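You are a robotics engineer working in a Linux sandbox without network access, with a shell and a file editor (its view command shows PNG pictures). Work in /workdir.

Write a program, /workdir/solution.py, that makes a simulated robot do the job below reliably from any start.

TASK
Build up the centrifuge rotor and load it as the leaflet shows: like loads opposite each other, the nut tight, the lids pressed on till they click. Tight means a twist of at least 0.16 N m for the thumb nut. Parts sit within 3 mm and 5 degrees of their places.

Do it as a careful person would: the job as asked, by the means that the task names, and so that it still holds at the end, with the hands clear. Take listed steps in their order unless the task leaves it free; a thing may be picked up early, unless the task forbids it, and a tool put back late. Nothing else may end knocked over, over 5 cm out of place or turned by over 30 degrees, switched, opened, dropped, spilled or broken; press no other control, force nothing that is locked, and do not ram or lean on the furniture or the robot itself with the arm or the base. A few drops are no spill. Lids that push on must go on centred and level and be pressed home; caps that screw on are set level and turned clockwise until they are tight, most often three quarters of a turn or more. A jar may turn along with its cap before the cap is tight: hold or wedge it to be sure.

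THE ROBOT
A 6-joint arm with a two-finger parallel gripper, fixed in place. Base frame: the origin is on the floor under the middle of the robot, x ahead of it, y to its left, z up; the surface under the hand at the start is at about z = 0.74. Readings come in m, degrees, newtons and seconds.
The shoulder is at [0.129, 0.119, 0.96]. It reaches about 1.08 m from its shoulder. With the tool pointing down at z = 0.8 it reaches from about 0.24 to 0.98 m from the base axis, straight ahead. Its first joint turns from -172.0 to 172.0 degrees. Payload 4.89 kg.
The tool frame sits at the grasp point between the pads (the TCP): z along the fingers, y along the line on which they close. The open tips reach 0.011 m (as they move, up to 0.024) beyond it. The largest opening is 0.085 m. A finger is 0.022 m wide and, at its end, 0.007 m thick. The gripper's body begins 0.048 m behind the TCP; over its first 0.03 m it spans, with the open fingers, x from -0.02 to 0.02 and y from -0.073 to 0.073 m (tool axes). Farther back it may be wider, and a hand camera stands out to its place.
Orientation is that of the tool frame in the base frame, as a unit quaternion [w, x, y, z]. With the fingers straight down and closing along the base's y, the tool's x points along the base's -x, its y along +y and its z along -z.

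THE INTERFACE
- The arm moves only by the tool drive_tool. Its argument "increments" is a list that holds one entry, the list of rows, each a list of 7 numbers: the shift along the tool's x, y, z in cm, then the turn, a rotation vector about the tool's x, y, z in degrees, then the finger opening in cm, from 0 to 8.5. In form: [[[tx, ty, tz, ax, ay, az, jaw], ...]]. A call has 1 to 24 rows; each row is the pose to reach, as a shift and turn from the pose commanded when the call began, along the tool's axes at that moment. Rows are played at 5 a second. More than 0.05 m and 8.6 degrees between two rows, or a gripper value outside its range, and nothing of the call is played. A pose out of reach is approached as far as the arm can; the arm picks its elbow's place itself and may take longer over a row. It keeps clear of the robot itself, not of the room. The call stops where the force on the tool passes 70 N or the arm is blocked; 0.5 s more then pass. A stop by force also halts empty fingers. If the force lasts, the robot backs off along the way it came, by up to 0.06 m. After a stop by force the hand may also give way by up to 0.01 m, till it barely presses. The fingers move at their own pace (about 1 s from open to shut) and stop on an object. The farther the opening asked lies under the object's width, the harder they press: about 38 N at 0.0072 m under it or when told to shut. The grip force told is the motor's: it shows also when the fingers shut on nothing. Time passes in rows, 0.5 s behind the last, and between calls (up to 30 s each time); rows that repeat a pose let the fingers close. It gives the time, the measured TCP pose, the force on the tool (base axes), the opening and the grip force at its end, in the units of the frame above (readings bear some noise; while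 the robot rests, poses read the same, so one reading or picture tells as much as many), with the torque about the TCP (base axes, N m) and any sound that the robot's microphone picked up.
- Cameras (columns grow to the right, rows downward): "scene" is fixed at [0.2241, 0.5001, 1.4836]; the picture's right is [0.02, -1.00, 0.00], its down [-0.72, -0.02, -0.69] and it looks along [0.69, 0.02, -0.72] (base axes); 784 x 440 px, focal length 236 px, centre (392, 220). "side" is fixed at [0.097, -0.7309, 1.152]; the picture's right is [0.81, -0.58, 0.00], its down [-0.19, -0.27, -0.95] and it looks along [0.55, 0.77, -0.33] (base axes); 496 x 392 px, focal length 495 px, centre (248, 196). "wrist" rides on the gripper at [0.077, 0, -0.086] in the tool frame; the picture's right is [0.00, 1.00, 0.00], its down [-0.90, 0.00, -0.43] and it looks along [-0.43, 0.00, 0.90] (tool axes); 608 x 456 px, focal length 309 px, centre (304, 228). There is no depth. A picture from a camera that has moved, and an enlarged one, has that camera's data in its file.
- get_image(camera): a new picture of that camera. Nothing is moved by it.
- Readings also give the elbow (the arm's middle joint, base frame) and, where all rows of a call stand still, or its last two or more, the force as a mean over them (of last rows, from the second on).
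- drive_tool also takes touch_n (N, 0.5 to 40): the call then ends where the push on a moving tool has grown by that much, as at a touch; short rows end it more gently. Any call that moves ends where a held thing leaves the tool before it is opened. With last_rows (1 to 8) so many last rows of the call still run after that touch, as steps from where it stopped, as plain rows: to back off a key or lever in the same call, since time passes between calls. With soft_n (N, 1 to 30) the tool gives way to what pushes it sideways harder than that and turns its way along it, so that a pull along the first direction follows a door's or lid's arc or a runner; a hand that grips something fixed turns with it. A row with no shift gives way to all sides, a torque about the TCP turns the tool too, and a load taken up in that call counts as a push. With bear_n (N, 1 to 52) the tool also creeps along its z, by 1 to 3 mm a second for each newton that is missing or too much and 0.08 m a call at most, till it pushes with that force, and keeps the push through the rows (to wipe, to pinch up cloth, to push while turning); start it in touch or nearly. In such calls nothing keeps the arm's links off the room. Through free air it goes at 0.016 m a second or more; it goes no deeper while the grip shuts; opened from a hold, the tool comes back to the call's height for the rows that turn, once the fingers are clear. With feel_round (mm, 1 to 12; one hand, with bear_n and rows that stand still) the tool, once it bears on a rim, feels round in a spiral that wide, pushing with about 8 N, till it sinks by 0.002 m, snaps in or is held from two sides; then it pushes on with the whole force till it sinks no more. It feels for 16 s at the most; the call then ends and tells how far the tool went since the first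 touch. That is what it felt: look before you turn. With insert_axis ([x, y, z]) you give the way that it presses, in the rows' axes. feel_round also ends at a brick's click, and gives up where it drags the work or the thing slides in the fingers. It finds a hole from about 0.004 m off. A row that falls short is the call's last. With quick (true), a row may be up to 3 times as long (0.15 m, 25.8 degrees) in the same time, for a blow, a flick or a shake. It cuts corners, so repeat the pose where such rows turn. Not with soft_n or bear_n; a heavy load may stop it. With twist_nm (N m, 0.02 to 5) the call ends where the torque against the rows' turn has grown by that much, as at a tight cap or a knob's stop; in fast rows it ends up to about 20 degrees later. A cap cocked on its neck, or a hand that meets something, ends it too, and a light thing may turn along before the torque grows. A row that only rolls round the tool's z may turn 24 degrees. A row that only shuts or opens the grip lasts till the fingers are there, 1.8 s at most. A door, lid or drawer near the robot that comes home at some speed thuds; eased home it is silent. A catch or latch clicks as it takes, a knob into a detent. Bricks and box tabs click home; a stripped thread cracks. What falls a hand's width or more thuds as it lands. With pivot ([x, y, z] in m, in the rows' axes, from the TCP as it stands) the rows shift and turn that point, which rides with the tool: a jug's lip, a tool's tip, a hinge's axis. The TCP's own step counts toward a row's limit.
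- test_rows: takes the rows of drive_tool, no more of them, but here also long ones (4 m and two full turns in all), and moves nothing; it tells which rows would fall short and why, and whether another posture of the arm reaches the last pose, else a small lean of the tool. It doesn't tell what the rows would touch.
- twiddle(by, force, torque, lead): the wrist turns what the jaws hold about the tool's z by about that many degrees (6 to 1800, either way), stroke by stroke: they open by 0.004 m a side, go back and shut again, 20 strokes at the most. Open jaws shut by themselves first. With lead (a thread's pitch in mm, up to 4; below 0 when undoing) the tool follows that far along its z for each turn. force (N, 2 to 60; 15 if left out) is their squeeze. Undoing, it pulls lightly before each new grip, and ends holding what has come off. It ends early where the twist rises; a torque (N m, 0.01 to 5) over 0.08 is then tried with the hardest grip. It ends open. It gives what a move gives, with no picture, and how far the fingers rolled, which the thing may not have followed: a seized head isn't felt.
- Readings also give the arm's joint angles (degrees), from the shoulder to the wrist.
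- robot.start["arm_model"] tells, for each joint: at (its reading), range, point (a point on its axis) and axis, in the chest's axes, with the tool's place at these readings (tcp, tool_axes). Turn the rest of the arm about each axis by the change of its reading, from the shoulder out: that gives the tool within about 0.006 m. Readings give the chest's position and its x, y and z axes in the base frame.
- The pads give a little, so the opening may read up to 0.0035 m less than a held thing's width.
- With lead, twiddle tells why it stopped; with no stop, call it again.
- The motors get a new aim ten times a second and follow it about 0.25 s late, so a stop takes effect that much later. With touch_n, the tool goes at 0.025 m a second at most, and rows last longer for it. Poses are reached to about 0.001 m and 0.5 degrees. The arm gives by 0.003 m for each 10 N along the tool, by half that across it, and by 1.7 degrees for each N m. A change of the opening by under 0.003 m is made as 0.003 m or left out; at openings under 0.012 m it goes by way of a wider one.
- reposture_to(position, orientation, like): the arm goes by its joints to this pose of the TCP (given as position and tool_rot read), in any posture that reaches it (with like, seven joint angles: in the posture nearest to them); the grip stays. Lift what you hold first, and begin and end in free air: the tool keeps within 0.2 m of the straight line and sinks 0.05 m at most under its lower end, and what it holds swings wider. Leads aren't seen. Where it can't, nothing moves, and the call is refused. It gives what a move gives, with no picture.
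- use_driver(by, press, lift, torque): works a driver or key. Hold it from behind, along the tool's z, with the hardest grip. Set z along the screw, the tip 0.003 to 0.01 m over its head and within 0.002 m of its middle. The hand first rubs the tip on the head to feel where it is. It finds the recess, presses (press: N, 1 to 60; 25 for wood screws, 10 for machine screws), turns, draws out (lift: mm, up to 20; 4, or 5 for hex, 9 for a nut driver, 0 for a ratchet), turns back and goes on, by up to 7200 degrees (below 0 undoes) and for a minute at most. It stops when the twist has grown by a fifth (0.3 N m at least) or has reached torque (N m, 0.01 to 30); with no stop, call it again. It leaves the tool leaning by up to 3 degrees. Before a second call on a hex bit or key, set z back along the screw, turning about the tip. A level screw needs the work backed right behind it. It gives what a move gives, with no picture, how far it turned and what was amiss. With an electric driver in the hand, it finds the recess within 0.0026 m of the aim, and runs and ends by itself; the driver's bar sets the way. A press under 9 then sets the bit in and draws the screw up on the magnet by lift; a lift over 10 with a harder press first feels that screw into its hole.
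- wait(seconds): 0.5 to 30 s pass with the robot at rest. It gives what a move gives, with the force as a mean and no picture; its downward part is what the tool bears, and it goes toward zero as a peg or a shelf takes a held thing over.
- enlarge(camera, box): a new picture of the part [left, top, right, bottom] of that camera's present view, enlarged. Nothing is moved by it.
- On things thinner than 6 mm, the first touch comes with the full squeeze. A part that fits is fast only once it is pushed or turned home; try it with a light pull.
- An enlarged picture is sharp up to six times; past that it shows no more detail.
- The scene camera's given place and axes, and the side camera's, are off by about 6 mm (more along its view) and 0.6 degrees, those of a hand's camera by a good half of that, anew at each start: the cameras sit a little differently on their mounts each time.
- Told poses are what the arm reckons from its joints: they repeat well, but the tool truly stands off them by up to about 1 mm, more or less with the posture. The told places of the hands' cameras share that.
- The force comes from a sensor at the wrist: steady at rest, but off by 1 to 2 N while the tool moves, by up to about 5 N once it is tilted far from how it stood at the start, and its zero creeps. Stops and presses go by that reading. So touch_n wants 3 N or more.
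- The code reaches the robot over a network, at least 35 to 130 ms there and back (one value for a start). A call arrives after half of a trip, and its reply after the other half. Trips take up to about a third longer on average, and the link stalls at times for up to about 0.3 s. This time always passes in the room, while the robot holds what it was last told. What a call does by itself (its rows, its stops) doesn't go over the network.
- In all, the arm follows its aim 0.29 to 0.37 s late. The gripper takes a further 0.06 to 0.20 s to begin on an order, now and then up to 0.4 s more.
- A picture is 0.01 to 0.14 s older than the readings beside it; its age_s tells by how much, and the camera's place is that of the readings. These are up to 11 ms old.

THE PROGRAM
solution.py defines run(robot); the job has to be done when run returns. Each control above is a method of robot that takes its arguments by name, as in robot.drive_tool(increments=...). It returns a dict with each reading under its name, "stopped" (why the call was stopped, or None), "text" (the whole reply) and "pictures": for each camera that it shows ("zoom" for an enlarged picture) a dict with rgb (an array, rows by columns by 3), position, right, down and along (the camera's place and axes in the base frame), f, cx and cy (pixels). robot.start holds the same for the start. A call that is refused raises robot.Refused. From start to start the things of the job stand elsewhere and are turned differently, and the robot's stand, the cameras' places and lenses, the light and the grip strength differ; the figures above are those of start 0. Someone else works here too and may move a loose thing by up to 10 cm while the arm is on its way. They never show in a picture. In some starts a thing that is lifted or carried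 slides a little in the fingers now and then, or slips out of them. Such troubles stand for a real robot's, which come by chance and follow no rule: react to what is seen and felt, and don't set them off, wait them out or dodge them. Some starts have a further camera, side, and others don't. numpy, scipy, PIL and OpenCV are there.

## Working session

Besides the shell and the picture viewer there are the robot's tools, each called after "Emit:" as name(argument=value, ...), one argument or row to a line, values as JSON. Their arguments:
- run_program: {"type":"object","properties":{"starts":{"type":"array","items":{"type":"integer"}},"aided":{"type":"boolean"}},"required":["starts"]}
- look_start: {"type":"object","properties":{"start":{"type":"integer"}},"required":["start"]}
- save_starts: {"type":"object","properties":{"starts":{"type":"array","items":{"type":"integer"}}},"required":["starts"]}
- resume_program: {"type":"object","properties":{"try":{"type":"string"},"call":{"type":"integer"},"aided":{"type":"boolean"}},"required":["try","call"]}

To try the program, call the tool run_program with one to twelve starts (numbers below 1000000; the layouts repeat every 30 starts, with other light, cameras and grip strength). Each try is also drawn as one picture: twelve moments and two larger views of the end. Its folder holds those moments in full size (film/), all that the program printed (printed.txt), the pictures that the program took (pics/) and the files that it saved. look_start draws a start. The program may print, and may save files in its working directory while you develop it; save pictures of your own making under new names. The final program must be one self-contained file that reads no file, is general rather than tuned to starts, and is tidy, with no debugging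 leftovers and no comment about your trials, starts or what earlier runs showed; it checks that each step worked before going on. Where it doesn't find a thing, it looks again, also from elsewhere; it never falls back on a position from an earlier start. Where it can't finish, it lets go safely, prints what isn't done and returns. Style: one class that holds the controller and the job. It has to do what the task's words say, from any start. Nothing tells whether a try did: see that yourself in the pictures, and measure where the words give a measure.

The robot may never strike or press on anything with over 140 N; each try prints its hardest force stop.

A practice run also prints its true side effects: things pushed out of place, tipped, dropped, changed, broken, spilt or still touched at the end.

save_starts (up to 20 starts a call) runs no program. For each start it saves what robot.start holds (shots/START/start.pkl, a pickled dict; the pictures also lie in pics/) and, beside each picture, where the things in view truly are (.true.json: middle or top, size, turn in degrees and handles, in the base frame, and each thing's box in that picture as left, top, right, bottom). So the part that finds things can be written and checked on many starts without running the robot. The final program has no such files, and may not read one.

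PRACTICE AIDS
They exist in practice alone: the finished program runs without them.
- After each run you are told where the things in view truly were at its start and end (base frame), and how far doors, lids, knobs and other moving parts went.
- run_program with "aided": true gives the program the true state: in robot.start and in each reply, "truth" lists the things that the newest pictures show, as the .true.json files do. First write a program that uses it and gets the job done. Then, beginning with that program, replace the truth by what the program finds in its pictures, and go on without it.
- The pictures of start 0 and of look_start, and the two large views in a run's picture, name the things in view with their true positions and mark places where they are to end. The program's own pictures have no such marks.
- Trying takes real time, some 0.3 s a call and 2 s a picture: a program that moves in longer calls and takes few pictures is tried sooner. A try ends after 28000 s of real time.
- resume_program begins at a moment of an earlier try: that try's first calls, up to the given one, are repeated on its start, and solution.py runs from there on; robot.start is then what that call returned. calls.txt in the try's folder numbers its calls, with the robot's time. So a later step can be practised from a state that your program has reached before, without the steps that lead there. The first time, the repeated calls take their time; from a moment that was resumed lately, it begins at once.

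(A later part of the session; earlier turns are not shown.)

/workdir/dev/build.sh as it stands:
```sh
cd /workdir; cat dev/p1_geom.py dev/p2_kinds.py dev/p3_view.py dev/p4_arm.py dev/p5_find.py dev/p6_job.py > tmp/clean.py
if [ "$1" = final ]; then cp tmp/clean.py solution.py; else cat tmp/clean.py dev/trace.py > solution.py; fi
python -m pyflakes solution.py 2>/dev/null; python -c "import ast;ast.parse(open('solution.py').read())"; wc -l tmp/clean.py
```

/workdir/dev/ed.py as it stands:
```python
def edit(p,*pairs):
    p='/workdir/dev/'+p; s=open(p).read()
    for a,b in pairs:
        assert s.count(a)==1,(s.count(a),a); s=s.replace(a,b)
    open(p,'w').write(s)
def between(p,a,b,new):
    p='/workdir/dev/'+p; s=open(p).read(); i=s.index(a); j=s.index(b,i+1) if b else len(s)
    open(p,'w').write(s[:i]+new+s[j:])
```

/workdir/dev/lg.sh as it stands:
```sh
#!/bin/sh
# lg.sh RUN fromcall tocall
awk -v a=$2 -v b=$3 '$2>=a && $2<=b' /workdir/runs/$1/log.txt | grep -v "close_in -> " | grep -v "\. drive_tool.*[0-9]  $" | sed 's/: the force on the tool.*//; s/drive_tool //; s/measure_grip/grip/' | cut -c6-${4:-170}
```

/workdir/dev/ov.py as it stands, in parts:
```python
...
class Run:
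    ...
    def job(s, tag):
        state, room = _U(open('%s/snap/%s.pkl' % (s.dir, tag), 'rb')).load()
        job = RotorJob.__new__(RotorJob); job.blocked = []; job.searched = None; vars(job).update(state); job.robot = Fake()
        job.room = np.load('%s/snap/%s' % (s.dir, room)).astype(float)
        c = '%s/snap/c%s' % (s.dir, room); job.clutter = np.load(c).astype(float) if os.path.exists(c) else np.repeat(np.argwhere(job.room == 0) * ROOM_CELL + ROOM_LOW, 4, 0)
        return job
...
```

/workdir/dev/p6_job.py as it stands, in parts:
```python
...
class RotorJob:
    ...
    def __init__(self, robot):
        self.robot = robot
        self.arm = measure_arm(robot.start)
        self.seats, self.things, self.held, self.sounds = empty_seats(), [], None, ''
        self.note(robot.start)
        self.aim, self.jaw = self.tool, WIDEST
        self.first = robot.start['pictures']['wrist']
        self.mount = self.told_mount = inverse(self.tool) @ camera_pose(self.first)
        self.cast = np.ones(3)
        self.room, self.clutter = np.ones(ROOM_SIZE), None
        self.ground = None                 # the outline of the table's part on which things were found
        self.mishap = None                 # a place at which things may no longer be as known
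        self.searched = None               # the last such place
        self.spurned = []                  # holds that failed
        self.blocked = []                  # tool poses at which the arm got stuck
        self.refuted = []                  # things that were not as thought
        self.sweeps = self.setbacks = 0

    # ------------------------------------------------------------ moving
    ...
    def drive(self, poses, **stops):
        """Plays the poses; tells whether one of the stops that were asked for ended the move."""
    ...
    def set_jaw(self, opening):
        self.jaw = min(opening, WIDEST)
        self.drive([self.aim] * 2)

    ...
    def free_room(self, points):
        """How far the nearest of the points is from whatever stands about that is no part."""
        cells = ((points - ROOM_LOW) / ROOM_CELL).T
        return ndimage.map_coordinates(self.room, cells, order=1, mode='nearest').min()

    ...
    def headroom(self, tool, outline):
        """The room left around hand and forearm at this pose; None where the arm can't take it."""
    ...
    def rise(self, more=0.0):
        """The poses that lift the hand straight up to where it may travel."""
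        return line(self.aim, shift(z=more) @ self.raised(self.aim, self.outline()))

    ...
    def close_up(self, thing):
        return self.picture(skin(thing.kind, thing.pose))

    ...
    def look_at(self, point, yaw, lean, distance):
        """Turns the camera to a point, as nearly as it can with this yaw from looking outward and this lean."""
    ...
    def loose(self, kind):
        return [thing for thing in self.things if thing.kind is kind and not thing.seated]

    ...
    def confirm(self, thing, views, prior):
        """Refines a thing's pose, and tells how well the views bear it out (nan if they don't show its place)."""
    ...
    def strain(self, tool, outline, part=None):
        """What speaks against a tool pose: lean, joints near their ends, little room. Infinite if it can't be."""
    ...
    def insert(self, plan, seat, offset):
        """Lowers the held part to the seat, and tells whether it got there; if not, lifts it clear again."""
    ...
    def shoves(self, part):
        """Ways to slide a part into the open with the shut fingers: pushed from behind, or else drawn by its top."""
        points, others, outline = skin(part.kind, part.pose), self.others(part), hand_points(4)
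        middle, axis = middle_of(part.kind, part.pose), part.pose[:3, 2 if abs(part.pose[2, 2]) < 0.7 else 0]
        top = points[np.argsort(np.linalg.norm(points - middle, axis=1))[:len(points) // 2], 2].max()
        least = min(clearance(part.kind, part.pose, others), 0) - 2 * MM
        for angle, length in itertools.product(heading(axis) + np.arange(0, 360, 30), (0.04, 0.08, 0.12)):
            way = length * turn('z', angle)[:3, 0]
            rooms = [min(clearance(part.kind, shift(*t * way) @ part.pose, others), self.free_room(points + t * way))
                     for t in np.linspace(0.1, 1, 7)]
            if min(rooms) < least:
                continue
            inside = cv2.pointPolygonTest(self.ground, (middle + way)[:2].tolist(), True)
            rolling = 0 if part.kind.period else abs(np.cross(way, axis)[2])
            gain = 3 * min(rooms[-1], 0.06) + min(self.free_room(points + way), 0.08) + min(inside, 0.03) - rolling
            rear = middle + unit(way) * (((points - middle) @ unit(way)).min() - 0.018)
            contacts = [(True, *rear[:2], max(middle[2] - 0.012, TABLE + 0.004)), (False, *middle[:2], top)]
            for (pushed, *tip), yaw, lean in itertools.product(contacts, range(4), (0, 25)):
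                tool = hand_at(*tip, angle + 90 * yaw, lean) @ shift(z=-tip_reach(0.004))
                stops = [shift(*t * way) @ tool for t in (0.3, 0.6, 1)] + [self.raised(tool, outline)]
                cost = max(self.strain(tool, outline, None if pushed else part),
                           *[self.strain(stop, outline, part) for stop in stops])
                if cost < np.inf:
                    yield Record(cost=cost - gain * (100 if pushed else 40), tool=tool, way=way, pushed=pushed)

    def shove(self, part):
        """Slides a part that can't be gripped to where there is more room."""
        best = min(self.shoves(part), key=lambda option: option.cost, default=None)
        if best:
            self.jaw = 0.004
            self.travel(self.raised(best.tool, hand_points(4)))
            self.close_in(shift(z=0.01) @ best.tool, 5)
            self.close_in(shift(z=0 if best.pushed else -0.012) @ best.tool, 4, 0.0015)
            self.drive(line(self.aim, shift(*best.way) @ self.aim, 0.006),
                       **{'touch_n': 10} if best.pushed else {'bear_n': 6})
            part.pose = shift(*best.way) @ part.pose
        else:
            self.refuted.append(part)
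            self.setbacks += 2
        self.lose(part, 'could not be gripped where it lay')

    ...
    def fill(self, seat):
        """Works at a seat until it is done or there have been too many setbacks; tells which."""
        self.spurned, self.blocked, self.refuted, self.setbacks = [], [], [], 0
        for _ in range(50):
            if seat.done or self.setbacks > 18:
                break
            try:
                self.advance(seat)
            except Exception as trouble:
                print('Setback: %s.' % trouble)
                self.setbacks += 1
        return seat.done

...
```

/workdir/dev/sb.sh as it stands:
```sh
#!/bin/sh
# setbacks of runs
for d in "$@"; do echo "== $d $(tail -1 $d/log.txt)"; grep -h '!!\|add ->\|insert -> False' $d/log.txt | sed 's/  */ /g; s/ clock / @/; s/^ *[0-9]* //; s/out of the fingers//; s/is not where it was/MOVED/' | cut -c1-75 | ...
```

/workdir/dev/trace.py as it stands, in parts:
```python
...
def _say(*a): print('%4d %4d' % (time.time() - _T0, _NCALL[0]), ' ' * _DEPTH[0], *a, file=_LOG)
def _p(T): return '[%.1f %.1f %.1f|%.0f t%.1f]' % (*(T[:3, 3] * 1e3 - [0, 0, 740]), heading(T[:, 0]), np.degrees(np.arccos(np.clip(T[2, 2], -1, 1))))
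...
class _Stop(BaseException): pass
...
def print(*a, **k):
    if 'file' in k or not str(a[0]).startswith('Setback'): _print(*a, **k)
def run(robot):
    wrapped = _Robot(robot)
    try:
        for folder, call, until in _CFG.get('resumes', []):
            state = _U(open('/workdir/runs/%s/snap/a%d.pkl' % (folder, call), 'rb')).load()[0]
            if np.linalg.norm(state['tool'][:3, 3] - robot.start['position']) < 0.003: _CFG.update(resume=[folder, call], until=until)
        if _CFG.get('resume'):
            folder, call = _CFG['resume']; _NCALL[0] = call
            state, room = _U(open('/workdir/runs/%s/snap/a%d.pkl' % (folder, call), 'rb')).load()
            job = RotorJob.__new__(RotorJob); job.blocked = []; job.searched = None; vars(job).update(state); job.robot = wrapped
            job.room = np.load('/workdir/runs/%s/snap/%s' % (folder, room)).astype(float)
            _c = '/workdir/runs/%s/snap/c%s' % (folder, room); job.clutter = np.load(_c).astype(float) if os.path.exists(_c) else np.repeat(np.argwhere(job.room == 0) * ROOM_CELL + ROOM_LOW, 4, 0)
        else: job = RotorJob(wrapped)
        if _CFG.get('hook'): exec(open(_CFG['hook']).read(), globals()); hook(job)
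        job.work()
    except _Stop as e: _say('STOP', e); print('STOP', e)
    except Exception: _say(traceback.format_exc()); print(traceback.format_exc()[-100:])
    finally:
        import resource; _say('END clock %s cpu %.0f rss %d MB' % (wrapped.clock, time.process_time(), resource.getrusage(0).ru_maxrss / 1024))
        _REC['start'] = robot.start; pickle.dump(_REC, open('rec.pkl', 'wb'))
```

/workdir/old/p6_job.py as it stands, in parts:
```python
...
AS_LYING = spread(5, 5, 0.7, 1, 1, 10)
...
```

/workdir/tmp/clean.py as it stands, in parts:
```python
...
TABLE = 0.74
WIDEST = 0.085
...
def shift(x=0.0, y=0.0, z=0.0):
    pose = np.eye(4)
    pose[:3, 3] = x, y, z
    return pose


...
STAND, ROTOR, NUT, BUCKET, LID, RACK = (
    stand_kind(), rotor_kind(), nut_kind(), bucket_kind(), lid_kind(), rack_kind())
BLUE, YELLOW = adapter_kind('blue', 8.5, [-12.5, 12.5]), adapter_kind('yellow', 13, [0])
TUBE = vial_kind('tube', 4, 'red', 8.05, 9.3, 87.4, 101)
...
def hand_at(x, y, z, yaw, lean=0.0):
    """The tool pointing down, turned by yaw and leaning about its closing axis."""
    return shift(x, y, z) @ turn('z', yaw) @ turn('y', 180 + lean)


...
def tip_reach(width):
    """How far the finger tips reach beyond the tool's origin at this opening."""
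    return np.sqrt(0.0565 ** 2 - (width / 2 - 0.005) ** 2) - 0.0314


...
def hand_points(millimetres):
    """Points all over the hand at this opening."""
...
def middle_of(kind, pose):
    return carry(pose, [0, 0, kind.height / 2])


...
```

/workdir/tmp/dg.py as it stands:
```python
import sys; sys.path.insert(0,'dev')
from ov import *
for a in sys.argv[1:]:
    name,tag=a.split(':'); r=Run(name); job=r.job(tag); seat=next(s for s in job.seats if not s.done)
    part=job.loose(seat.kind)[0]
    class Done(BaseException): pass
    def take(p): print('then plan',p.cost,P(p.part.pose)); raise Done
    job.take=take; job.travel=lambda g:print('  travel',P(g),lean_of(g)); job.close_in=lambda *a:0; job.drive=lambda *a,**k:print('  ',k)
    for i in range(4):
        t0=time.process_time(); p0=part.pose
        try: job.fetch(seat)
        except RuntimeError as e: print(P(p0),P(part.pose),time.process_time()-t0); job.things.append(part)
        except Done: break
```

```bash
cd /workdir; python - <<'E'
import sys; sys.path.insert(0,'dev')
from ov import *
r=Run('026_start44'); job=r.job('a575'); part=job.loose(TUBE)[0]
H=(job.room==0).sum(2)
xs=range(78,96); 
print('     ',' '.join('%2d'%x for x in xs))
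for y in range(-14,30,2):
    print('%5d'%y,' '.join('%2d'%H[x+20,y+110] if H[x+20,y+110] else ' .' for x in xs))
m=middle_of(TUBE,part.pose); out=hand_points(4)
for y in np.arange(-0.06,0.22,0.02):
    t=hand_at(m[0],y,TABLE+0.004,90)@shift(z=-tip_reach(.004))
    t2=hand_at(m[0],y,TABLE+0.004,0)@shift(z=-tip_reach(.004))
    t3=hand_at(m[0],y,TABLE+0.004,180)@shift(z=-tip_reach(.004))
    print('%.2f'%y,[(job.strain(t,out,part).__round__(1), job.headroom(t,out) and round(job.headroom(t,out),3)) for t in (t,t2,t3)])
E
```

```text
      78 79 80 81 82 83 84 85 86 87 88 89 90 91 92 93 94 95
  -14  .  .  .  .  .  .  .  .  .  .  .  .  .  .  .  .  .  .
  -12  .  .  .  .  .  .  .  .  .  .  .  .  .  .  .  .  .  .
  -10  .  .  .  .  .  .  .  .  .  .  .  .  .  .  .  .  .  .
   -8  .  .  .  .  .  4  4  6  7 11 13 15 16 18 20 21 22 23
   -6  .  4  .  .  .  5  5  7  9 10 12 15 15 17 19 20 21  .
   -4  .  .  .  .  .  4  6  6  8 10 10 13 17 17 19 20 21 21
   -2  .  .  .  .  .  .  5  6  7  9 10 13 17 17 17 19 20 20
    0  .  .  .  .  .  .  5  6  7  8 12 13 15 15 17 18 20 22
    2  .  .  .  .  .  .  .  4  7  7  9 11 13 13 16 18 20 21
    4  .  .  .  .  .  .  .  .  6  7  9 10 10 13 17 18 19 20
    6  .  .  .  .  .  .  .  .  6  7  8 10 10 14 18 18 18 20
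    8  .  .  .  .  .  .  .  .  .  6  7  9 10 12 14 19 19 19
   10  .  .  .  .  .  .  .  .  4  5  6  9 11 12 13 15 18 18
   12  .  .  .  .  .  .  .  .  5  5  6  7  9 12 12 15 17 18
   14  .  .  .  .  .  .  .  .  .  6  6  7  8  9 15 15 16 19
   16  .  .  .  5  5  4  .  .  .  .  5  6  8 10 12 15 15 17
   18  .  .  .  .  .  .  .  .  .  4  5  6  8 10 12 12 14 18
   20  .  .  .  .  .  .  4  4  .  .  5  6  6  8  9 12 13 16
   22  .  .  .  .  .  .  .  .  .  .  5  6  6  7  9 10 13 13
   24  .  .  .  .  .  .  .  .  .  .  5  5  5  9 10 10 12 13
   26  .  .  .  .  .  .  .  4  4  .  .  4  5 10  8  9 12 13
   28  .  .  .  .  .  .  .  .  .  .  .  .  4  6  7  9 12 12
-0.06 [(inf, np.float64(0.0)), (inf, np.float64(0.0)), (inf, np.float64(0.0))]
-0.04 [(inf, np.float64(0.0)), (inf, np.float64(0.004)), (inf, np.float64(0.0))]
-0.02 [(inf, np.float64(0.0)), (np.float64(3.7), np.float64(0.014)), (inf, np.float64(0.0))]
0.00 [(inf, np.float64(0.0)), (np.float64(3.5), np.float64(0.015)), (inf, np.float64(0.0))]
0.02 [(inf, np.float64(0.0)), (inf, np.float64(0.02)), (inf, np.float64(0.0))]
0.04 [(inf, np.float64(0.0)), (inf, np.float64(0.023)), (inf, np.float64(0.005))]
0.06 [(inf, np.float64(0.005)), (np.float64(1.7), np.float64(0.026)), (inf, np.float64(0.006))]
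0.08 [(inf, np.float64(0.005)), (np.float64(1.5), np.float64(0.027)), (inf, None)]
0.10 [(inf, np.float64(0.012)), (inf, np.float64(0.019)), (inf, None)]
0.12 [(inf, np.float64(0.012)), (inf, np.float64(0.007)), (inf, None)]
0.14 [(inf, np.float64(0.004)), (inf, np.float64(0.003)), (inf, None)]
0.16 [(inf, np.float64(0.0)), (inf, np.float64(0.001)), (inf, None)]
0.18 [(inf, np.float64(0.004)), (inf, np.float64(0.003)), (inf, None)]
0.20 [(np.float64(3.8), np.float64(0.014)), (np.float64(4.8), np.float64(0.007)), (inf, np.float64(0.007))]
0.22 [(np.float64(3.6), np.float64(0.015)), (np.float64(2.8), np.float64(0.019)), (inf, np.float64(0.019))]
```

```bash
cd /workdir; python - <<'E'
import sys; sys.path.insert(0,'dev')
from ed import *
edit('p6_job.py',('''            rolling = 0 if part.kind.period else abs(np.cross(way, axis)[2])
            gain = 3 * min(rooms[-1], 0.06) + min(self.free_room(points + way), 0.08) + min(inside, 0.03) - rolling
''','''            rolling = 0 if part.kind.period else abs(np.cross(way, axis)[2])
            gain = (3 * min(rooms[-1], 0.06) + min(self.free_room(points + way), 0.08) + min(inside, 0.03)
                    - rolling - 0.1 * (way @ self.shoved < 0))
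'''),
('''            contacts = [(True, *rear[:2], max(middle[2] - 0.012, TABLE + 0.004)), (False, *middle[:2], top)]
            for (pushed, *tip), yaw, lean in itertools.product(contacts, range(4), (0, 25)):
''','''            contacts = [(True, *rear[:2], points[:, 2].min() + rise) for rise in (0.004, 0.0125)]
            for (pushed, *tip), yaw, lean in itertools.product(contacts + [(False, *middle[:2], top)],
                                                               range(4), (0, 25)):
'''),
('''            part.pose = shift(*best.way) @ part.pose
''','''            part.pose, self.shoved = shift(*best.way) @ part.pose, best.way
'''),
('''        self.sweeps = self.setbacks = 0
''','''        self.shoved = np.zeros(3)          # the last way in which a part was slid
        self.sweeps = self.setbacks = 0
'''),
('''        self.spurned, self.blocked, self.refuted, self.setbacks = [], [], [], 0
''','''        self.spurned, self.blocked, self.refuted, self.shoved, self.setbacks = [], [], [], np.zeros(3), 0
'''))
edit('trace.py',("job.searched = None;","job.searched = None; job.shoved = np.zeros(3);"))
edit('ov.py',("job.searched = None;","job.searched = None; job.shoved = np.zeros(3);"))
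E
sh dev/build.sh
python tmp/dg.py 026_start44:a575 & python tmp/dg.py 026_start45:a711 > tmp/o2; wait; cat tmp/o2
cat > tmp/hk_push.py <<'E'
def hook(job):
    for part in [job.loose(LID)[0], job.loose(BLUE)[0], job.loose(LID)[-1]]:
        _say('PUSH', part.kind.name, _p(part.pose))
        try: job.shove(part)
        except RuntimeError as e: _say('aimed', _p(part.pose)); job.things.append(part)
        job.drive(job.rise()); job.set_jaw(WIDEST); job.look_at(part.pose[:3, 3], 0, 5, 0.25); job.confirm(part, [job.close_up(part)], AS_LYING)
    raise _Stop('pushed')
E
echo '{"limit":1500,"resume":["026_start41",180],"hook":"/workdir/tmp/hk_push.py"}' > tmp/cfg.json
```

```text
1639 tmp/clean.py
  travel [802.6 54.0 170.0|-179 t180.0] 0.0
   {'bear_n': 6}
[803.7 3.5 8.0|-179 t89.0] [802.8 43.5 8.0|-179 t89.0] 60.748936076999996
  travel [803.2 25.4 170.0|-179 t180.0] 0.0
   {'touch_n': 10}
[802.8 43.5 8.0|-179 t89.0] [801.9 83.5 8.0|-179 t89.0] 59.70120093800001
[801.9 83.5 8.0|-179 t89.0] [801.9 83.5 8.0|-179 t89.0] 58.55399101099998
[801.9 83.5 8.0|-179 t89.0] [801.9 83.5 8.0|-179 t89.0] 58.62399342499998
  travel [631.0 389.2 170.0|-124 t180.0] 0.0
   {'touch_n': 10}
[614.9 421.9 22.9|-94 t90.1] [515.2 488.6 22.9|-94 t90.1] 41.137180301
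then plan 9.508553775519385 [515.2 488.6 22.9|-94 t90.1]
```

Emit:
resume_program(
  try="026_start41",
  call=180,
)

```text
start 41: the program ran to its end; ended at 569 s after 28 calls; force stops 0; side effects: none; picture: runs/029_start41/film.png
truly, at the start (base frame, m): rotor stand middle [0.544, 0.129, 0.787], turned 174.0 degrees; centrifuge rotor middle [0.65, 0.533, 0.758], turned 101.0 degrees; rotor bucket middle [0.452, 0.384, 0.773], turned -122.0 degrees; tube adapter middle [0.357, -0.228, 0.776], turned 171.0 degrees; culture tube middle [0.53, -0.057, 0.795], turned -103.0 degrees; culture tube middle [0.519, -0.106, 0.795], turned -103.0 degrees; rotor bucket middle [0.375, 0.26, 0.773], turned -152.0 degrees; tube adapter middle [0.426, -0.134, 0.776], turned -41.0 degrees; culture tube middle [0.581, -0.069, 0.795], turned -103.0 degrees; culture tube middle [0.57, -0.118, 0.795], turned -103.0 degrees; rotor bucket middle [0.621, 0.353, 0.773], turned 84.0 degrees; tube adapter middle [0.378, -0.039, 0.776], turned -85.0 degrees; specimen bottle middle [0.676, -0.357, 0.79], turned -38.0 degrees; rotor bucket middle [0.453, 0.551, 0.773], turned -90.0 degrees; tube adapter middle [0.389, 0.117, 0.776], turned 140.0 degrees; specimen bottle middle [0.8, -0.157, 0.79], turned -68.0 degrees
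truly, at the end (base frame, m): rotor stand middle [0.544, 0.129, 0.787], turned 174.0 degrees; centrifuge rotor middle [0.544, 0.129, 0.804], turned 83.0 degrees; rotor bucket middle [0.609, 0.119, 0.822], turned -97.0 degrees; tube adapter middle [0.321, -0.223, 0.777], turned 172.0 degrees; culture tube middle [0.53, -0.057, 0.795], turned -103.0 degrees; culture tube middle [0.519, -0.106, 0.795], turned -103.0 degrees; rotor bucket middle [0.375, 0.26, 0.773], turned -152.0 degrees; tube adapter middle [0.426, -0.134, 0.776], turned -41.0 degrees; culture tube middle [0.581, -0.069, 0.795], turned -103.0 degrees; culture tube middle [0.57, -0.118, 0.795], turned -103.0 degrees; rotor bucket middle [0.621, 0.353, 0.773], turned 84.0 degrees; tube adapter middle [0.378, -0.039, 0.776], turned -85.0 degrees; specimen bottle middle [0.676, -0.357, 0.79], turned -38.0 degrees; rotor bucket middle [0.479, 0.137, 0.785], turned -97.0 degrees; tube adapter middle [0.389, 0.117, 0.776], turned 140.0 degrees; specimen bottle middle [0.8, -0.157, 0.79], turned -68.0 degrees
STOP pushed
```

```bash
cd /workdir; cut -c1-170 runs/029_start41/log.txt
```

```text
   1  180  PUSH lid [340.9 -106.8 23.6|-8 t92.6]
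  37  185   !! shove the lid could not be gripped where it lay clock 497.0
  37  185  aimed [309.3 -82.3 23.6|-8 t92.6]
  46  190  confirm -> lid q0.19 [311.1 -82.1 23.6|-9 t92.6] (1.7 -0.0 -0.4|0.0 -1.1 0.0) #0
  46  190  PUSH blue adapter [357.4 -228.0 0.0|172 t0.0]
  84  194   !! shove the blue adapter could not be gripped where it lay clock 531.5
  84  194  aimed [317.8 -222.3 0.0|172 t0.0]
  91  199  confirm -> blue adapter q0.95 [321.4 -223.2 0.0|172 t0.0] (-3.7 0.3 0.0|-0.0 0.0 -0.2) #1
  91  199  PUSH lid [551.5 -249.0 -0.0|88 t0.0]
 127  203   !! shove the lid could not be gripped where it lay clock 563.1
 127  203  aimed [431.6 -244.8 -0.0|88 t0.0]
 135  208  confirm -> lid q0.60 [438.7 -244.4 -0.0|88 t0.0] (0.7 -7.1 -0.0|0.0 -0.0 -0.2) #2
 135  208  STOP pushed
 135  208  END clock 568.6 cpu 33 rss 137 MB
```

```bash
cd /workdir; echo '{"limit":6000}' > tmp/cfg.json; cp tmp/clean.py old/clean_030.py
```

```text
(no output)
```

Emit:
run_program(
  starts=[108,109,110,111,112,113,114],
)

```text
start 108: the program ran to its end; ended at 4558 s after 325 calls; force stops 0; side effects: none; picture: runs/030_start108/film.png
truly, at the start (base frame, m): rotor stand middle [0.583, 0.189, 0.787], turned -178.0 degrees; centrifuge rotor middle [0.816, 0.501, 0.758], turned 71.0 degrees; rotor bucket middle [0.409, 0.414, 0.773], turned 147.0 degrees; tube adapter middle [0.736, 0.046, 0.776], turned -137.0 degrees; culture tube middle [0.664, -0.04, 0.795], turned -90.0 degrees; culture tube middle [0.664, -0.09, 0.795], turned -90.0 degrees; rotor bucket middle [0.465, 0.525, 0.773], turned -116.0 degrees; tube adapter middle [0.565, -0.386, 0.776], turned 10.0 degrees; culture tube middle [0.716, -0.04, 0.795], turned -90.0 degrees; culture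 tube middle [0.716, -0.09, 0.795], turned -90.0 degrees; rotor bucket middle [0.588, 0.039, 0.773], turned 14.0 degrees; tube adapter middle [0.432, -0.267, 0.776], turned -151.0 degrees; specimen bottle middle [0.496, -0.023, 0.79], turned 108.0 degrees; rotor bucket middle [0.639, 0.452, 0.773], turned -125.0 degrees; tube adapter middle [0.583, -0.05, 0.776], turned 178.0 degrees; specimen bottle middle [0.74, 0.186, 0.79], turned -39.0 degrees
truly, at the end (base frame, m): rotor stand middle [0.582, 0.191, 0.787], turned -179.0 degrees; centrifuge rotor middle [0.582, 0.191, 0.804], turned 88.0 degrees; rotor bucket middle [0.409, 0.414, 0.773], turned 147.0 degrees; tube adapter middle [0.736, 0.046, 0.776], turned -137.0 degrees; culture tube middle [0.664, -0.04, 0.795], turned -90.0 degrees; culture tube middle [0.664, -0.09, 0.795], turned -90.0 degrees; rotor bucket middle [0.465, 0.525, 0.773], turned -116.0 degrees; tube adapter middle [0.565, -0.386, 0.776], turned 10.0 degrees; culture tube middle [0.716, -0.04, 0.795], turned -90.0 degrees; culture tube middle [0.716, -0.09, 0.795], turned -90.0 degrees; rotor bucket middle [0.588, 0.039, 0.773], turned 14.0 degrees; tube adapter middle [0.432, -0.267, 0.776], turned -151.0 degrees; specimen bottle middle [0.496, -0.023, 0.79], turned 108.0 degrees; rotor bucket middle [0.639, 0.452, 0.773], turned -125.0 degrees; tube adapter middle [0.583, -0.05, 0.776], turned 178.0 degrees; specimen bottle middle [0.74, 0.186, 0.79], turned -39.0 degrees
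Not fitted: 1 x nut, 4 x bucket, 2 x blue adapter, 2 x yellow adapter, 4 x tube, 2 x bottle, 4 x lid.

start 109: the program ran to its end; ended at 1233 s after 641 calls; force stops 0; side effects: none; picture: runs/030_start109/film.png
truly, at the start (base frame, m): rotor stand middle [0.409, 0.114, 0.787], turned 97.0 degrees; centrifuge rotor middle [0.638, 0.541, 0.758], turned -167.0 degrees; rotor bucket middle [0.366, 0.344, 0.773], turned -90.0 degrees; tube adapter middle [0.301, -0.149, 0.776], turned -167.0 degrees; culture tube middle [0.516, -0.04, 0.795], turned -92.0 degrees; culture tube middle [0.514, -0.09, 0.795], turned -92.0 degrees; rotor bucket middle [0.327, 0.55, 0.773], turned 51.0 degrees; tube adapter middle [0.504, -0.354, 0.776], turned -25.0 degrees; culture tube middle [0.568, -0.042, 0.795], turned -92.0 degrees; culture tube middle [0.566, -0.092, 0.795], turned -92.0 degrees; rotor bucket middle [0.584, 0.175, 0.773], turned 97.0 degrees; tube adapter middle [0.586, 0.04, 0.776], turned 100.0 degrees; specimen bottle middle [0.639, 0.03, 0.79], turned -83.0 degrees; rotor bucket middle [0.605, 0.332, 0.773], turned -84.0 degrees; tube adapter middle [0.34, -0.063, 0.776], turned -84.0 degrees; specimen bottle middle [0.666, -0.116, 0.79], turned -86.0 degrees
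truly, at the end (base frame, m): rotor stand middle [0.409, 0.114, 0.787], turned 97.0 degrees; centrifuge rotor middle [0.409, 0.114, 0.804], turned -174.0 degrees; rotor bucket middle [0.475, 0.121, 0.785], turned 96.0 degrees; tube adapter middle [0.474, 0.121, 0.792], turned 96.0 degrees; culture tube middle [0.34, 0.12, 0.812], turned -40.0 degrees; culture tube middle [0.343, 0.094, 0.812], turned -147.0 degrees; rotor bucket middle [0.344, 0.107, 0.785], turned -84.0 degrees; tube adapter middle [0.343, 0.107, 0.792], turned -84.0 degrees; culture tube middle [0.471, 0.133, 0.812], turned -26.0 degrees; culture tube middle [0.474, 0.108, 0.812], turned -147.0 degrees; rotor bucket middle [0.402, 0.18, 0.785], turned -174.0 degrees; tube adapter middle [0.416, 0.049, 0.792], turned 6.0 degrees; specimen bottle middle [0.401, 0.18, 0.812], turned -56.0 degrees; rotor bucket middle [0.416, 0.048, 0.785], turned -174.0 degrees; tube adapter middle [0.401, 0.18, 0.792], turned 6.0 degrees; specimen bottle middle [0.417, 0.05, 0.812], turned -95.0 degrees
The rotor is built up and loaded.

start 110: the program ran to its end; ended at 1168 s after 622 calls; force stops 0; side effects: none; picture: runs/030_start110/film.png
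truly, at the start (base frame, m): rotor stand middle [0.539, 0.275, 0.787], turned 73.0 degrees; centrifuge rotor middle [0.723, 0.651, 0.758], turned 3.0 degrees; rotor bucket middle [0.345, 0.469, 0.773], turned -123.0 degrees; tube adapter middle [0.333, -0.162, 0.776], turned 105.0 degrees; culture tube middle [0.564, 0.11, 0.795], turned -90.0 degrees; culture tube middle [0.564, 0.06, 0.795], turned -90.0 degrees; rotor bucket middle [0.351, 0.59, 0.773], turned -89.0 degrees; tube adapter middle [0.377, -0.073, 0.776], turned -123.0 degrees; culture tube middle [0.616, 0.11, 0.795], turned -90.0 degrees; culture tube middle [0.616, 0.06, 0.795], turned -90.0 degrees; rotor bucket middle [0.52, 0.468, 0.773], turned 30.0 degrees; tube adapter middle [0.432, 0.093, 0.776], turned 94.0 degrees; specimen bottle middle [0.505, 0.114, 0.79], turned 161.0 degrees; rotor bucket middle [0.442, 0.636, 0.773], turned 162.0 degrees; tube adapter middle [0.334, 0.236, 0.776], turned 19.0 degrees; specimen bottle middle [0.698, 0.005, 0.79], turned 30.0 degrees
truly, at the end (base frame, m): rotor stand middle [0.539, 0.275, 0.787], turned 73.0 degrees; centrifuge rotor middle [0.539, 0.275, 0.804], turned -17.0 degrees; rotor bucket middle [0.476, 0.294, 0.785], turned -107.0 degrees; tube adapter middle [0.476, 0.294, 0.792], turned -107.0 degrees; culture tube middle [0.604, 0.268, 0.812], turned -20.0 degrees; culture tube middle [0.47, 0.283, 0.812], turned -29.0 degrees; rotor bucket middle [0.602, 0.255, 0.785], turned -107.0 degrees; tube adapter middle [0.601, 0.255, 0.792], turned 73.0 degrees; culture tube middle [0.597, 0.244, 0.812], turned -64.0 degrees; culture tube middle [0.478, 0.306, 0.812], turned 20.0 degrees; rotor bucket middle [0.52, 0.211, 0.785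], turned -17.0 degrees; tube adapter middle [0.557, 0.338, 0.792], turned 163.0 degrees; specimen bottle middle [0.557, 0.338, 0.812], turned -177.0 degrees; rotor bucket middle [0.558, 0.339, 0.785], turned 163.0 degrees; tube adapter middle [0.52, 0.212, 0.792], turned -17.0 degrees; specimen bottle middle [0.52, 0.213, 0.812], turned 40.0 degrees
The rotor is built up and loaded.

start 111: the program ran to its end; ended at 1150 s after 598 calls; force stops 0; side effects: none; picture: runs/030_start111/film.png
truly, at the start (base frame, m): rotor stand middle [0.494, 0.214, 0.787], turned 0.0 degrees; centrifuge rotor middle [0.649, 0.548, 0.758], turned -89.0 degrees; rotor bucket middle [0.383, 0.388, 0.773], turned -105.0 degrees; tube adapter middle [0.404, -0.019, 0.776], turned -26.0 degrees; culture tube middle [0.635, 0.057, 0.795], turned -103.0 degrees; culture tube middle [0.624, 0.008, 0.795], turned -103.0 degrees; rotor bucket middle [0.431, 0.594, 0.773], turned -107.0 degrees; tube adapter middle [0.361, 0.059, 0.776], turned -25.0 degrees; culture tube middle [0.686, 0.046, 0.795], turned -103.0 degrees; culture tube middle [0.675, -0.003, 0.795], turned -103.0 degrees; rotor bucket middle [0.608, 0.395, 0.773], turned 144.0 degrees; tube adapter middle [0.52, 0.065, 0.776], turned -128.0 degrees; specimen bottle middle [0.509, -0.18, 0.79], turned 154.0 degrees; rotor bucket middle [0.471, 0.429, 0.773], turned 99.0 degrees; tube adapter middle [0.575, -0.145, 0.776], turned -104.0 degrees; specimen bottle middle [0.365, -0.094, 0.79], turned -59.0 degrees
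truly, at the end (base frame, m): rotor stand middle [0.494, 0.214, 0.787], turned 0.0 degrees; centrifuge rotor middle [0.493, 0.214, 0.804], turned -90.0 degrees; rotor bucket middle [0.56, 0.214, 0.785], turned -90.0 degrees; tube adapter middle [0.427, 0.213, 0.792], turned 90.0 degrees; culture tube middle [0.428, 0.225, 0.812], turned -36.0 degrees; culture tube middle [0.56, 0.227, 0.812], turned 7.0 degrees; rotor bucket middle [0.427, 0.213, 0.785], turned -89.0 degrees; tube adapter middle [0.56, 0.214, 0.792], turned 90.0 degrees; culture tube middle [0.56, 0.202, 0.812], turned -99.0 degrees; culture tube middle [0.428, 0.201, 0.812], turned -123.0 degrees; rotor bucket middle [0.494, 0.148, 0.785], turned -180.0 degrees; tube adapter middle [0.495, 0.149, 0.792], turned -180.0 degrees; specimen bottle middle [0.494, 0.149, 0.812], turned -159.0 degrees; rotor bucket middle [0.493, 0.28, 0.785], turned 0.0 degrees; tube adapter middle [0.493, 0.281, 0.792], turned 1.0 degrees; specimen bottle middle [0.494, 0.281, 0.812], turned 14.0 degrees
The rotor is built up and loaded.

start 112: the program ran to its end; ended at 1285 s after 670 calls; force stops 0; side effects: none; picture: runs/030_start112/film.png
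truly, at the start (base frame, m): rotor stand middle [0.639, 0.198, 0.787], turned -91.0 degrees; centrifuge rotor middle [0.689, 0.587, 0.758], turned 73.0 degrees; rotor bucket middle [0.467, 0.429, 0.773], turned 23.0 degrees; tube adapter middle [0.468, 0.285, 0.776], turned 1.0 degrees; culture tube middle [0.664, 0.06, 0.795], turned -90.0 degrees; culture tube middle [0.664, 0.01, 0.795], turned -90.0 degrees; rotor bucket middle [0.459, 0.539, 0.773], turned 18.0 degrees; tube adapter middle [0.504, 0.218, 0.776], turned 85.0 degrees; culture tube middle [0.716, 0.06, 0.795], turned -90.0 degrees; culture tube middle [0.716, 0.01, 0.795], turned -90.0 degrees; rotor bucket middle [0.567, 0.421, 0.773], turned -77.0 degrees; tube adapter middle [0.483, -0.114, 0.776], turned 32.0 degrees; specimen bottle middle [0.6, -0.085, 0.79], turned -140.0 degrees; rotor bucket middle [0.734, 0.417, 0.773], turned -165.0 degrees; tube adapter middle [0.684, -0.119, 0.776], turned 42.0 degrees; specimen bottle middle [0.896, -0.059, 0.79], turned -176.0 degrees
truly, at the end (base frame, m): rotor stand middle [0.639, 0.198, 0.787], turned -91.0 degrees; centrifuge rotor middle [0.639, 0.198, 0.804], turned -1.0 degrees; rotor bucket middle [0.706, 0.198, 0.785], turned 88.0 degrees; tube adapter middle [0.573, 0.201, 0.792], turned 89.0 degrees; culture tube middle [0.574, 0.189, 0.812], turned -38.0 degrees; culture tube middle [0.575, 0.214, 0.812], turned 23.0 degrees; rotor bucket middle [0.572, 0.201, 0.785], turned 89.0 degrees; tube adapter middle [0.705, 0.198, 0.792], turned 88.0 degrees; culture tube middle [0.703, 0.185, 0.812], turned -126.0 degrees; culture tube middle [0.704, 0.211, 0.812], turned 7.0 degrees; rotor bucket middle [0.638, 0.131, 0.785], turned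 179.0 degrees; tube adapter middle [0.64, 0.264, 0.792], turned -1.0 degrees; specimen bottle middle [0.641, 0.265, 0.812], turned -109.0 degrees; rotor bucket middle [0.641, 0.264, 0.785], turned 179.0 degrees; tube adapter middle [0.638, 0.132, 0.792], turned -2.0 degrees; specimen bottle middle [0.638, 0.134, 0.812], turned -153.0 degrees
The rotor is built up and loaded.

start 113: the program ran to its end; ended at 1573 s after 773 calls; force stops 0; side effects: none; picture: runs/030_start113/film.png
truly, at the start (base frame, m): rotor stand middle [0.536, 0.282, 0.787], turned 1.0 degrees; centrifuge rotor middle [0.538, 0.698, 0.758], turned 33.0 degrees; rotor bucket middle [0.29, 0.484, 0.773], turned 69.0 degrees; tube adapter middle [0.371, 0.213, 0.776], turned 116.0 degrees; culture tube middle [0.484, 0.08, 0.795], turned -88.0 degrees; culture tube middle [0.486, 0.03, 0.795], turned -88.0 degrees; rotor bucket middle [0.36, 0.672, 0.773], turned 146.0 degrees; tube adapter middle [0.502, -0.088, 0.776], turned -18.0 degrees; culture tube middle [0.536, 0.082, 0.795], turned -88.0 degrees; culture tube middle [0.538, 0.032, 0.795], turned -88.0 degrees; rotor bucket middle [0.366, 0.318, 0.773], turned 83.0 degrees; tube adapter middle [0.308, 0.099, 0.776], turned 143.0 degrees; specimen bottle middle [0.32, -0.184, 0.79], turned -117.0 degrees; rotor bucket middle [0.482, 0.458, 0.773], turned 140.0 degrees; tube adapter middle [0.593, -0.222, 0.776], turned 168.0 degrees; specimen bottle middle [0.644, 0.102, 0.79], turned -72.0 degrees
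truly, at the end (base frame, m): rotor stand middle [0.536, 0.282, 0.787], turned 1.0 degrees; centrifuge rotor middle [0.536, 0.282, 0.804], turned 1.0 degrees; rotor bucket middle [0.47, 0.282, 0.785], turned 91.0 degrees; tube adapter middle [0.601, 0.283, 0.792], turned -90.0 degrees; culture tube middle [0.469, 0.295, 0.812], turned 19.0 degrees; culture tube middle [0.47, 0.27, 0.812], turned -17.0 degrees; rotor bucket middle [0.535, 0.349, 0.785], turned -179.0 degrees; tube adapter middle [0.47, 0.282, 0.792], turned -89.0 degrees; culture tube middle [0.602, 0.296, 0.812], turned 0.0 degrees; culture tube middle [0.601, 0.27, 0.812], turned -53.0 degrees; rotor bucket middle [0.602, 0.283, 0.785], turned 91.0 degrees; tube adapter middle [0.535, 0.348, 0.792], turned -179.0 degrees; specimen bottle middle [0.538, 0.217, 0.812], turned -62.0 degrees; rotor bucket middle [0.537, 0.216, 0.785], turned -179.0 degrees; tube adapter middle [0.538, 0.216, 0.792], turned -179.0 degrees; specimen bottle middle [0.535, 0.347, 0.812], turned -60.0 degrees
The rotor is built up and loaded.

start 114: the program ran to its end; ended at 1088 s after 601 calls; force stops 0; side effects: none; picture: runs/030_start114/film.png
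truly, at the start (base frame, m): rotor stand middle [0.528, 0.241, 0.787], turned -86.0 degrees; centrifuge rotor middle [0.728, 0.609, 0.758], turned -43.0 degrees; rotor bucket middle [0.363, 0.209, 0.773], turned 24.0 degrees; tube adapter middle [0.387, 0.103, 0.776], turned -93.0 degrees; culture tube middle [0.538, 0.073, 0.795], turned -90.0 degrees; culture tube middle [0.537, 0.023, 0.795], turned -90.0 degrees; rotor bucket middle [0.389, 0.499, 0.773], turned -76.0 degrees; tube adapter middle [0.44, -0.039, 0.776], turned -99.0 degrees; culture tube middle [0.59, 0.073, 0.795], turned -90.0 degrees; culture tube middle [0.589, 0.023, 0.795], turned -90.0 degrees; rotor bucket middle [0.514, 0.483, 0.773], turned 21.0 degrees; tube adapter middle [0.436, 0.035, 0.776], turned -157.0 degrees; specimen bottle middle [0.686, -0.011, 0.79], turned -17.0 degrees; rotor bucket middle [0.671, 0.325, 0.773], turned 80.0 degrees; tube adapter middle [0.587, -0.269, 0.776], turned -9.0 degrees; specimen bottle middle [0.522, -0.119, 0.79], turned -70.0 degrees
truly, at the end (base frame, m): rotor stand middle [0.528, 0.241, 0.787], turned -86.0 degrees; centrifuge rotor middle [0.528, 0.241, 0.804], turned -87.0 degrees; rotor bucket middle [0.532, 0.175, 0.785], turned 3.0 degrees; tube adapter middle [0.594, 0.246, 0.792], turned 93.0 degrees; culture tube middle [0.592, 0.258, 0.812], turned 17.0 degrees; culture tube middle [0.593, 0.233, 0.812], turned -44.0 degrees; rotor bucket middle [0.595, 0.245, 0.785], turned -87.0 degrees; tube adapter middle [0.462, 0.239, 0.792], turned 93.0 degrees; culture tube middle [0.464, 0.226, 0.812], turned -118.0 degrees; culture tube middle [0.462, 0.252, 0.812], turned 11.0 degrees; rotor bucket middle [0.461, 0.238, 0.785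], turned 93.0 degrees; tube adapter middle [0.526, 0.306, 0.792], turned -177.0 degrees; specimen bottle middle [0.532, 0.177, 0.812], turned 4.0 degrees; rotor bucket middle [0.525, 0.307, 0.785], turned 3.0 degrees; tube adapter middle [0.532, 0.176, 0.792], turned 3.0 degrees; specimen bottle middle [0.526, 0.306, 0.812], turned -12.0 degrees
The rotor is built up and loaded.
```

```bash
cd /workdir; W=900 sh dev/sb.sh runs/030_*; sh dev/lg.sh 030_start108 60 200 170 | head -70
```

```text
== runs/030_start108 6126  325  END clock 4557.9 cpu 83 rss 557 MB
102 !! take the nut slipped  @163.4;104 !! search the arm did not get there @165.1;118 add -> nut[679.9 330.3 0.0|-1 t0.0] q0.72 r0.16;150 !! tighten the nut is not tight @235.8;160 !! tighten the nut is not tight @499.7;171 !! tighten the nut is not tight @771.4;182 !! tighten the nut is not tight @1045.9;193 !! tighten the nut is not tight @1312.4;204 !! tighten the nut is not tight @1585.0;215 !! tighten the nut is not tight @1853.6;225 !! tighten the nut is not tight @2122.4;236 !! tighten the nut is not tight @2391.3;247 !! tighten the nut is not tight @2664.1;258 !! tighten the nut is not tight @2932.3;269 !! tighten the nut is not tight @3200.1;280 !! tighten the nut is not tight @3473.0;291 !! tighten the nut is not tight @3740.8;302 !! tighten the nut is not tight @4014.9;313 !! tighten the nut is not tight @4282.8;324 !! tighten the nut is not tight @4556.4;

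== runs/030_start109 2235  641  END clock 1232.5 cpu 140 rss 562 MB
499 !! take the lid MOVED @971.5;513 add -> lid[512.5 -365.9 -0.0|27 t0.0] q0.62 r0.52;

== runs/030_start110 2182  622  END clock 1168.4 cpu 186 rss 574 MB

== runs/030_start111 2171  598  END clock 1150.3 cpu 119 rss 557 MB

== runs/030_start112 2396  670  END clock 1284.7 cpu 220 rss 573 MB
198 !! take the bucket did not come between the fingers @469.8;212 add -> bucket[717.6 497.8 0.0|15 t0.0] q0.43 r0.20;348 !! take the tube MOVED @693.2;362 add -> tube[663.8 10.3 5.0|4 t0.0] q0.61 r0.09;513 insert -> False left 31.2;

== runs/030_start113 3117  773  END clock 1573.3 cpu 664 rss 573 MB
199 !! travel the bucket slipped  @465.3;213 add -> bucket[479.0 554.1 -0.0|160 t0.0] q0.49 r0.25;246 !! travel the blue adapter slipped  @543.3;260 add -> blue adapter[455.7 127.2 17.5|153 t81.7] q0.63 r0.32;270 !! take the blue adapter slipped  @607.5;284 add -> blue adapter[455.0 128.8 17.9|150 t82.0] q0.62 r0.37;492 !! travel the bottle slipped  @978.0;506 add -> bottle[670.6 153.2 12.1|176 t89.0] q0.49 r0.15;533 !! shove the bottle could not be gripped where it lay @1107.4;547 add -> bottle[669.1 115.1 12.1|177 t89.0] q0.50 r0.16;

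== runs/030_start114 2047  601  END clock 1088.2 cpu 125 rss 559 MB

  70    calibrate -> [ 81.7   0.2 -90.8] (-0.5 -3.4 -4.7|0.1 0.2 0.1)
  70    revise -> rac[690.0 -90.4 0.0|-90 t0.0] sta[583.2 189.7 -0.0|2 t0.0] rot[815.9 501.8 -0.0|71 t0.0] lid[819.9 -127.1 23.6|14 t92.6] blu[735.6 46.0 0.0|43 t0.0
  70  advance ======== rotor 0 clock 84.1
  71    plan -> cost 2.1 (hold 0.0 w32 take 1.1 o43 lean 15 leave 1.0 o40 lean 15) [815.9 501.8 -0.0|71 t0.0]
  76      confirm -> rotor q0.76 [816.4 501.1 -0.0|71 t0.0] (0.1 0.3 -0.0|0.0 -0.0 0.0) #1
  80     take -> width 32.0 clock 130.6
  82      confirm -> stand q0.60 [583.0 189.4 -0.0|1 t0.1] (-0.1 -0.3 -0.0|0.0 -0.0 -0.5) #2
  83      grip -> q0.74 (-0.5 -0.2 -0.9|0.1 0.1 -0.0) foot [-0.5 -0.2 -0.9] #3
  87      grip -> q0.74 (-0.6 -0.2 -0.9|0.1 0.1 -0.0) foot [-0.5 -0.2 -0.9] #4
  90      . drive 6 z 87.5 [0.4, 0.1, -1.2] [-0.03, 0.05, 0.03] 0.032 stopped in row 5: F  
  90     insert -> True left 0.0
  93     confirm -> rotor q0.70 [582.8 188.8 45.9|91 t0.0] (-0.6 0.3 -0.1|0.0 -0.0 0.0) #5
  93     occupy -> seat err (-0.6 0.3 -0.1|0.0 -0.0 0.0)
  93  advance ======== nut 1 clock 149.6
  94    plan -> cost 0.2 (hold 0.0 w30 take 0.2 o48 lean 0 leave 0.0 o38 lean 0) [735.7 308.3 -0.0|-2 t0.0]
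  98      confirm -> nut q0.86 [736.4 307.6 0.0|120 t0.0] (-0.6 -0.1 0.0|0.0 0.0 -1.3) #8
 102      . drive z 68.3 [0.0, -0.2, -0.1] [0.02, 0.01, 0.0] 0.02 stopped in row 3: the held thing left the tool; the commande 
 102      !! take the nut slipped out of the fingers clock 163.4
 102  advance ======== nut 1 clock 163.4
 102   search [0.736 0.308 0.788]
 103    . drive z 94.1 [-0.1, 0.0, -0.8] [-0.01, -0.03, -0.01] 0.02 stopped in row 1: the held thing left the tool; the commande 
 104    !! search the arm did not get there clock 165.1
 104  advance ======== nut 1 clock 165.1
 104   search [0.736 0.308 0.788]
 118     confirm -> rotor q0.55 [582.0 188.7 46.0|91 t0.0] (-0.1 0.8 0.1|-0.0 0.0 0.1) #9
 118     add -> nut[679.9 330.3 0.0|-1 t0.0] q0.72 r0.16
 118    revise -> missing []
 118  advance ======== nut 1 clock 183.7
 119    plan -> cost 0.2 (hold 0.0 w30 take 0.2 o48 lean 0 leave 0.0 o38 lean 0) [679.9 330.3 0.0|-1 t0.0]
 123      confirm -> nut q0.78 [680.5 330.3 -0.0|119 t0.0] (-0.2 -0.4 -0.0|0.0 -0.0 -0.9) #14
 127     take -> width 29.1 clock 201.6
 129      confirm -> rotor q0.73 [582.3 188.9 46.0|91 t0.0] (0.1 -0.2 -0.0|-0.0 -0.0 -0.1) #15
 130      grip -> q0.72 (0.2 -0.2 0.6|-0.1 0.0 -0.0) foot [ 0.2 -0.2  0.6] #16
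 134      grip -> q0.66 (0.2 -0.2 0.8|-0.0 0.0 0.0) foot [ 0.2 -0.2  0.8] #17
 137     insert -> True left -3.7
 140     confirm -> nut q0.40 [579.0 188.6 91.0|91 t0.0] (-0.2 3.2 -0.0|-0.0 0.0 0.0) #18
 140     occupy -> seat err (0.0 0.0 0.0|0.0 0.0 0.0)
 140  advance ======== nut 1 clock 217.3
 144    . twidd 1800 15 0.3 1.5 z 122.1 [0.1, -0.1, -0.1] [0.01, 0.0, 0.02] 0.0 the jaws are shut, and hold nothing {'fingers rolled': 0.0}
 145    . twidd 1800 15 0.3 1.5 z 122.1 [0.2, 0.2, -0.1] [-0.02, 0.01, 0.03] 0.0 the jaws are shut, and hold nothing {'fingers rolled': 0.0}
 146    . twidd 1800 15 0.3 1.5 z 122.1 [0.1, 0.0, 0.0] [-0.01, 0.0, 0.02] 0.0 the jaws are shut, and hold nothing {'fingers rolled': 0.0}
 147    . twidd 1800 15 0.3 1.5 z 122.1 [0.0, 0.1, 0.1] [-0.02, -0.01, 0.02] 0.0 the jaws are shut, and hold nothing {'fingers rolled': 0.0}
 150    !! tighten the nut is not tight clock 235.8
 150  advance ======== nut 1 clock 235.8
 154    . twidd 1800 15 0.3 1.5 z 110.3 [0.6, 0.0, 0.3] [0.01, 0.09, 0.02] 0.0452  {'fingers rolled': 1060.0}
 155    . twidd 1800 15 0.3 1.5 z 112.9 [0.4, -0.4, 1.0] [0.05, 0.05, 0.02] 0.0421  {'fingers rolled': 910.0}
 156    . twidd 1800 15 0.3 1.5 z 114.0 [0.3, -0.7, 0.7] [0.09, 0.06, 0.02] 0.0421  {'fingers rolled': 890.0}
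 157    . twidd 1800 15 0.3 1.5 z 115.1 [0.2, 0.6, 0.6] [-0.1, 0.03, 0.0] 0.0421  {'fingers rolled': 900.0}
 160    !! tighten the nut is not tight clock 499.7
 160  advance ======== nut 1 clock 499.7
 165    . twidd 1800 15 0.3 1.5 z 112.6 [0.4, -0.2, 0.4] [0.03, 0.05, 0.02] 0.0447  {'fingers rolled': 1070.0}
 166    . twidd 1800 15 0.3 1.5 z 113.3 [0.4, 0.2, 0.4] [-0.02, 0.06, 0.01] 0.0447  {'fingers rolled': 890.0}
 167    . twidd 1800 15 0.3 1.5 z 114.7 [0.2, -0.5, 0.3] [0.07, 0.03, 0.03] 0.0452  {'fingers rolled': 900.0}
 168    . twidd 1800 15 0.3 1.5 z 115.8 [0.2, -0.2, 0.7] [0.02, 0.06, 0.02] 0.0432  {'fingers rolled': 900.0}
 171    !! tighten the nut is not tight clock 771.4
 171  advance ======== nut 1 clock 771.4
 176    . twidd 1800 15 0.3 1.5 z 110.8 [0.5, 0.1, 0.0] [0.0, 0.09, 0.01] 0.0452  {'fingers rolled': 1070.0}
 177    . twidd 1800 15 0.3 1.5 z 111.8 [0.4, -0.7, 0.3] [0.1, 0.07, 0.01] 0.0452  {'fingers rolled': 890.0}
 178    . twidd 1800 15 0.3 1.5 z 113.5 [0.7, -0.2, 0.6] [0.0, 0.11, 0.02] 0.0452  {'fingers rolled': 900.0}
 179    . twidd 1800 15 0.3 1.5 z 115.0 [1.3, -1.0, 0.9] [0.17, 0.2, 0.03] 0.0452  {'fingers rolled': 900.0}
 182    !! tighten the nut is not tight clock 1045.9
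 182  advance ======== nut 1 clock 1045.9
 187    . twidd 1800 15 0.3 1.5 z 113.3 [1.0, -0.3, 0.1] [0.04, 0.15, 0.03] 0.0439  {'fingers rolled': 1070.0}
 188    . twidd 1800 15 0.3 1.5 z 114.8 [0.6, -0.9, 1.0] [0.12, 0.1, 0.03] 0.0421  {'fingers rolled': 890.0}
 189    . twidd 1800 15 0.3 1.5 z 117.0 [0.7, -0.6, 0.4] [0.08, 0.12, 0.03] 0.0421  {'fingers rolled': 900.0}
 190    . twidd 1800 15 0.3 1.5 z 119.4 [1.1, -0.7, -0.1] [0.11, 0.18, 0.01] 0.0421  {'fingers rolled': 900.0}
 193    !! tighten the nut is not tight clock 1312.4
 193  advance ======== nut 1 clock 1312.4
 198    . twidd 1800 15 0.3 1.5 z 112.0 [1.3, -0.5, 0.5] [0.06, 0.19, 0.02] 0.0452  {'fingers rolled': 1070.0}
 199    . twidd 1800 15 0.3 1.5 z 113.6 [1.3, -0.6, 0.5] [0.09, 0.2, 0.03] 0.0452  {'fingers rolled': 890.0}
```

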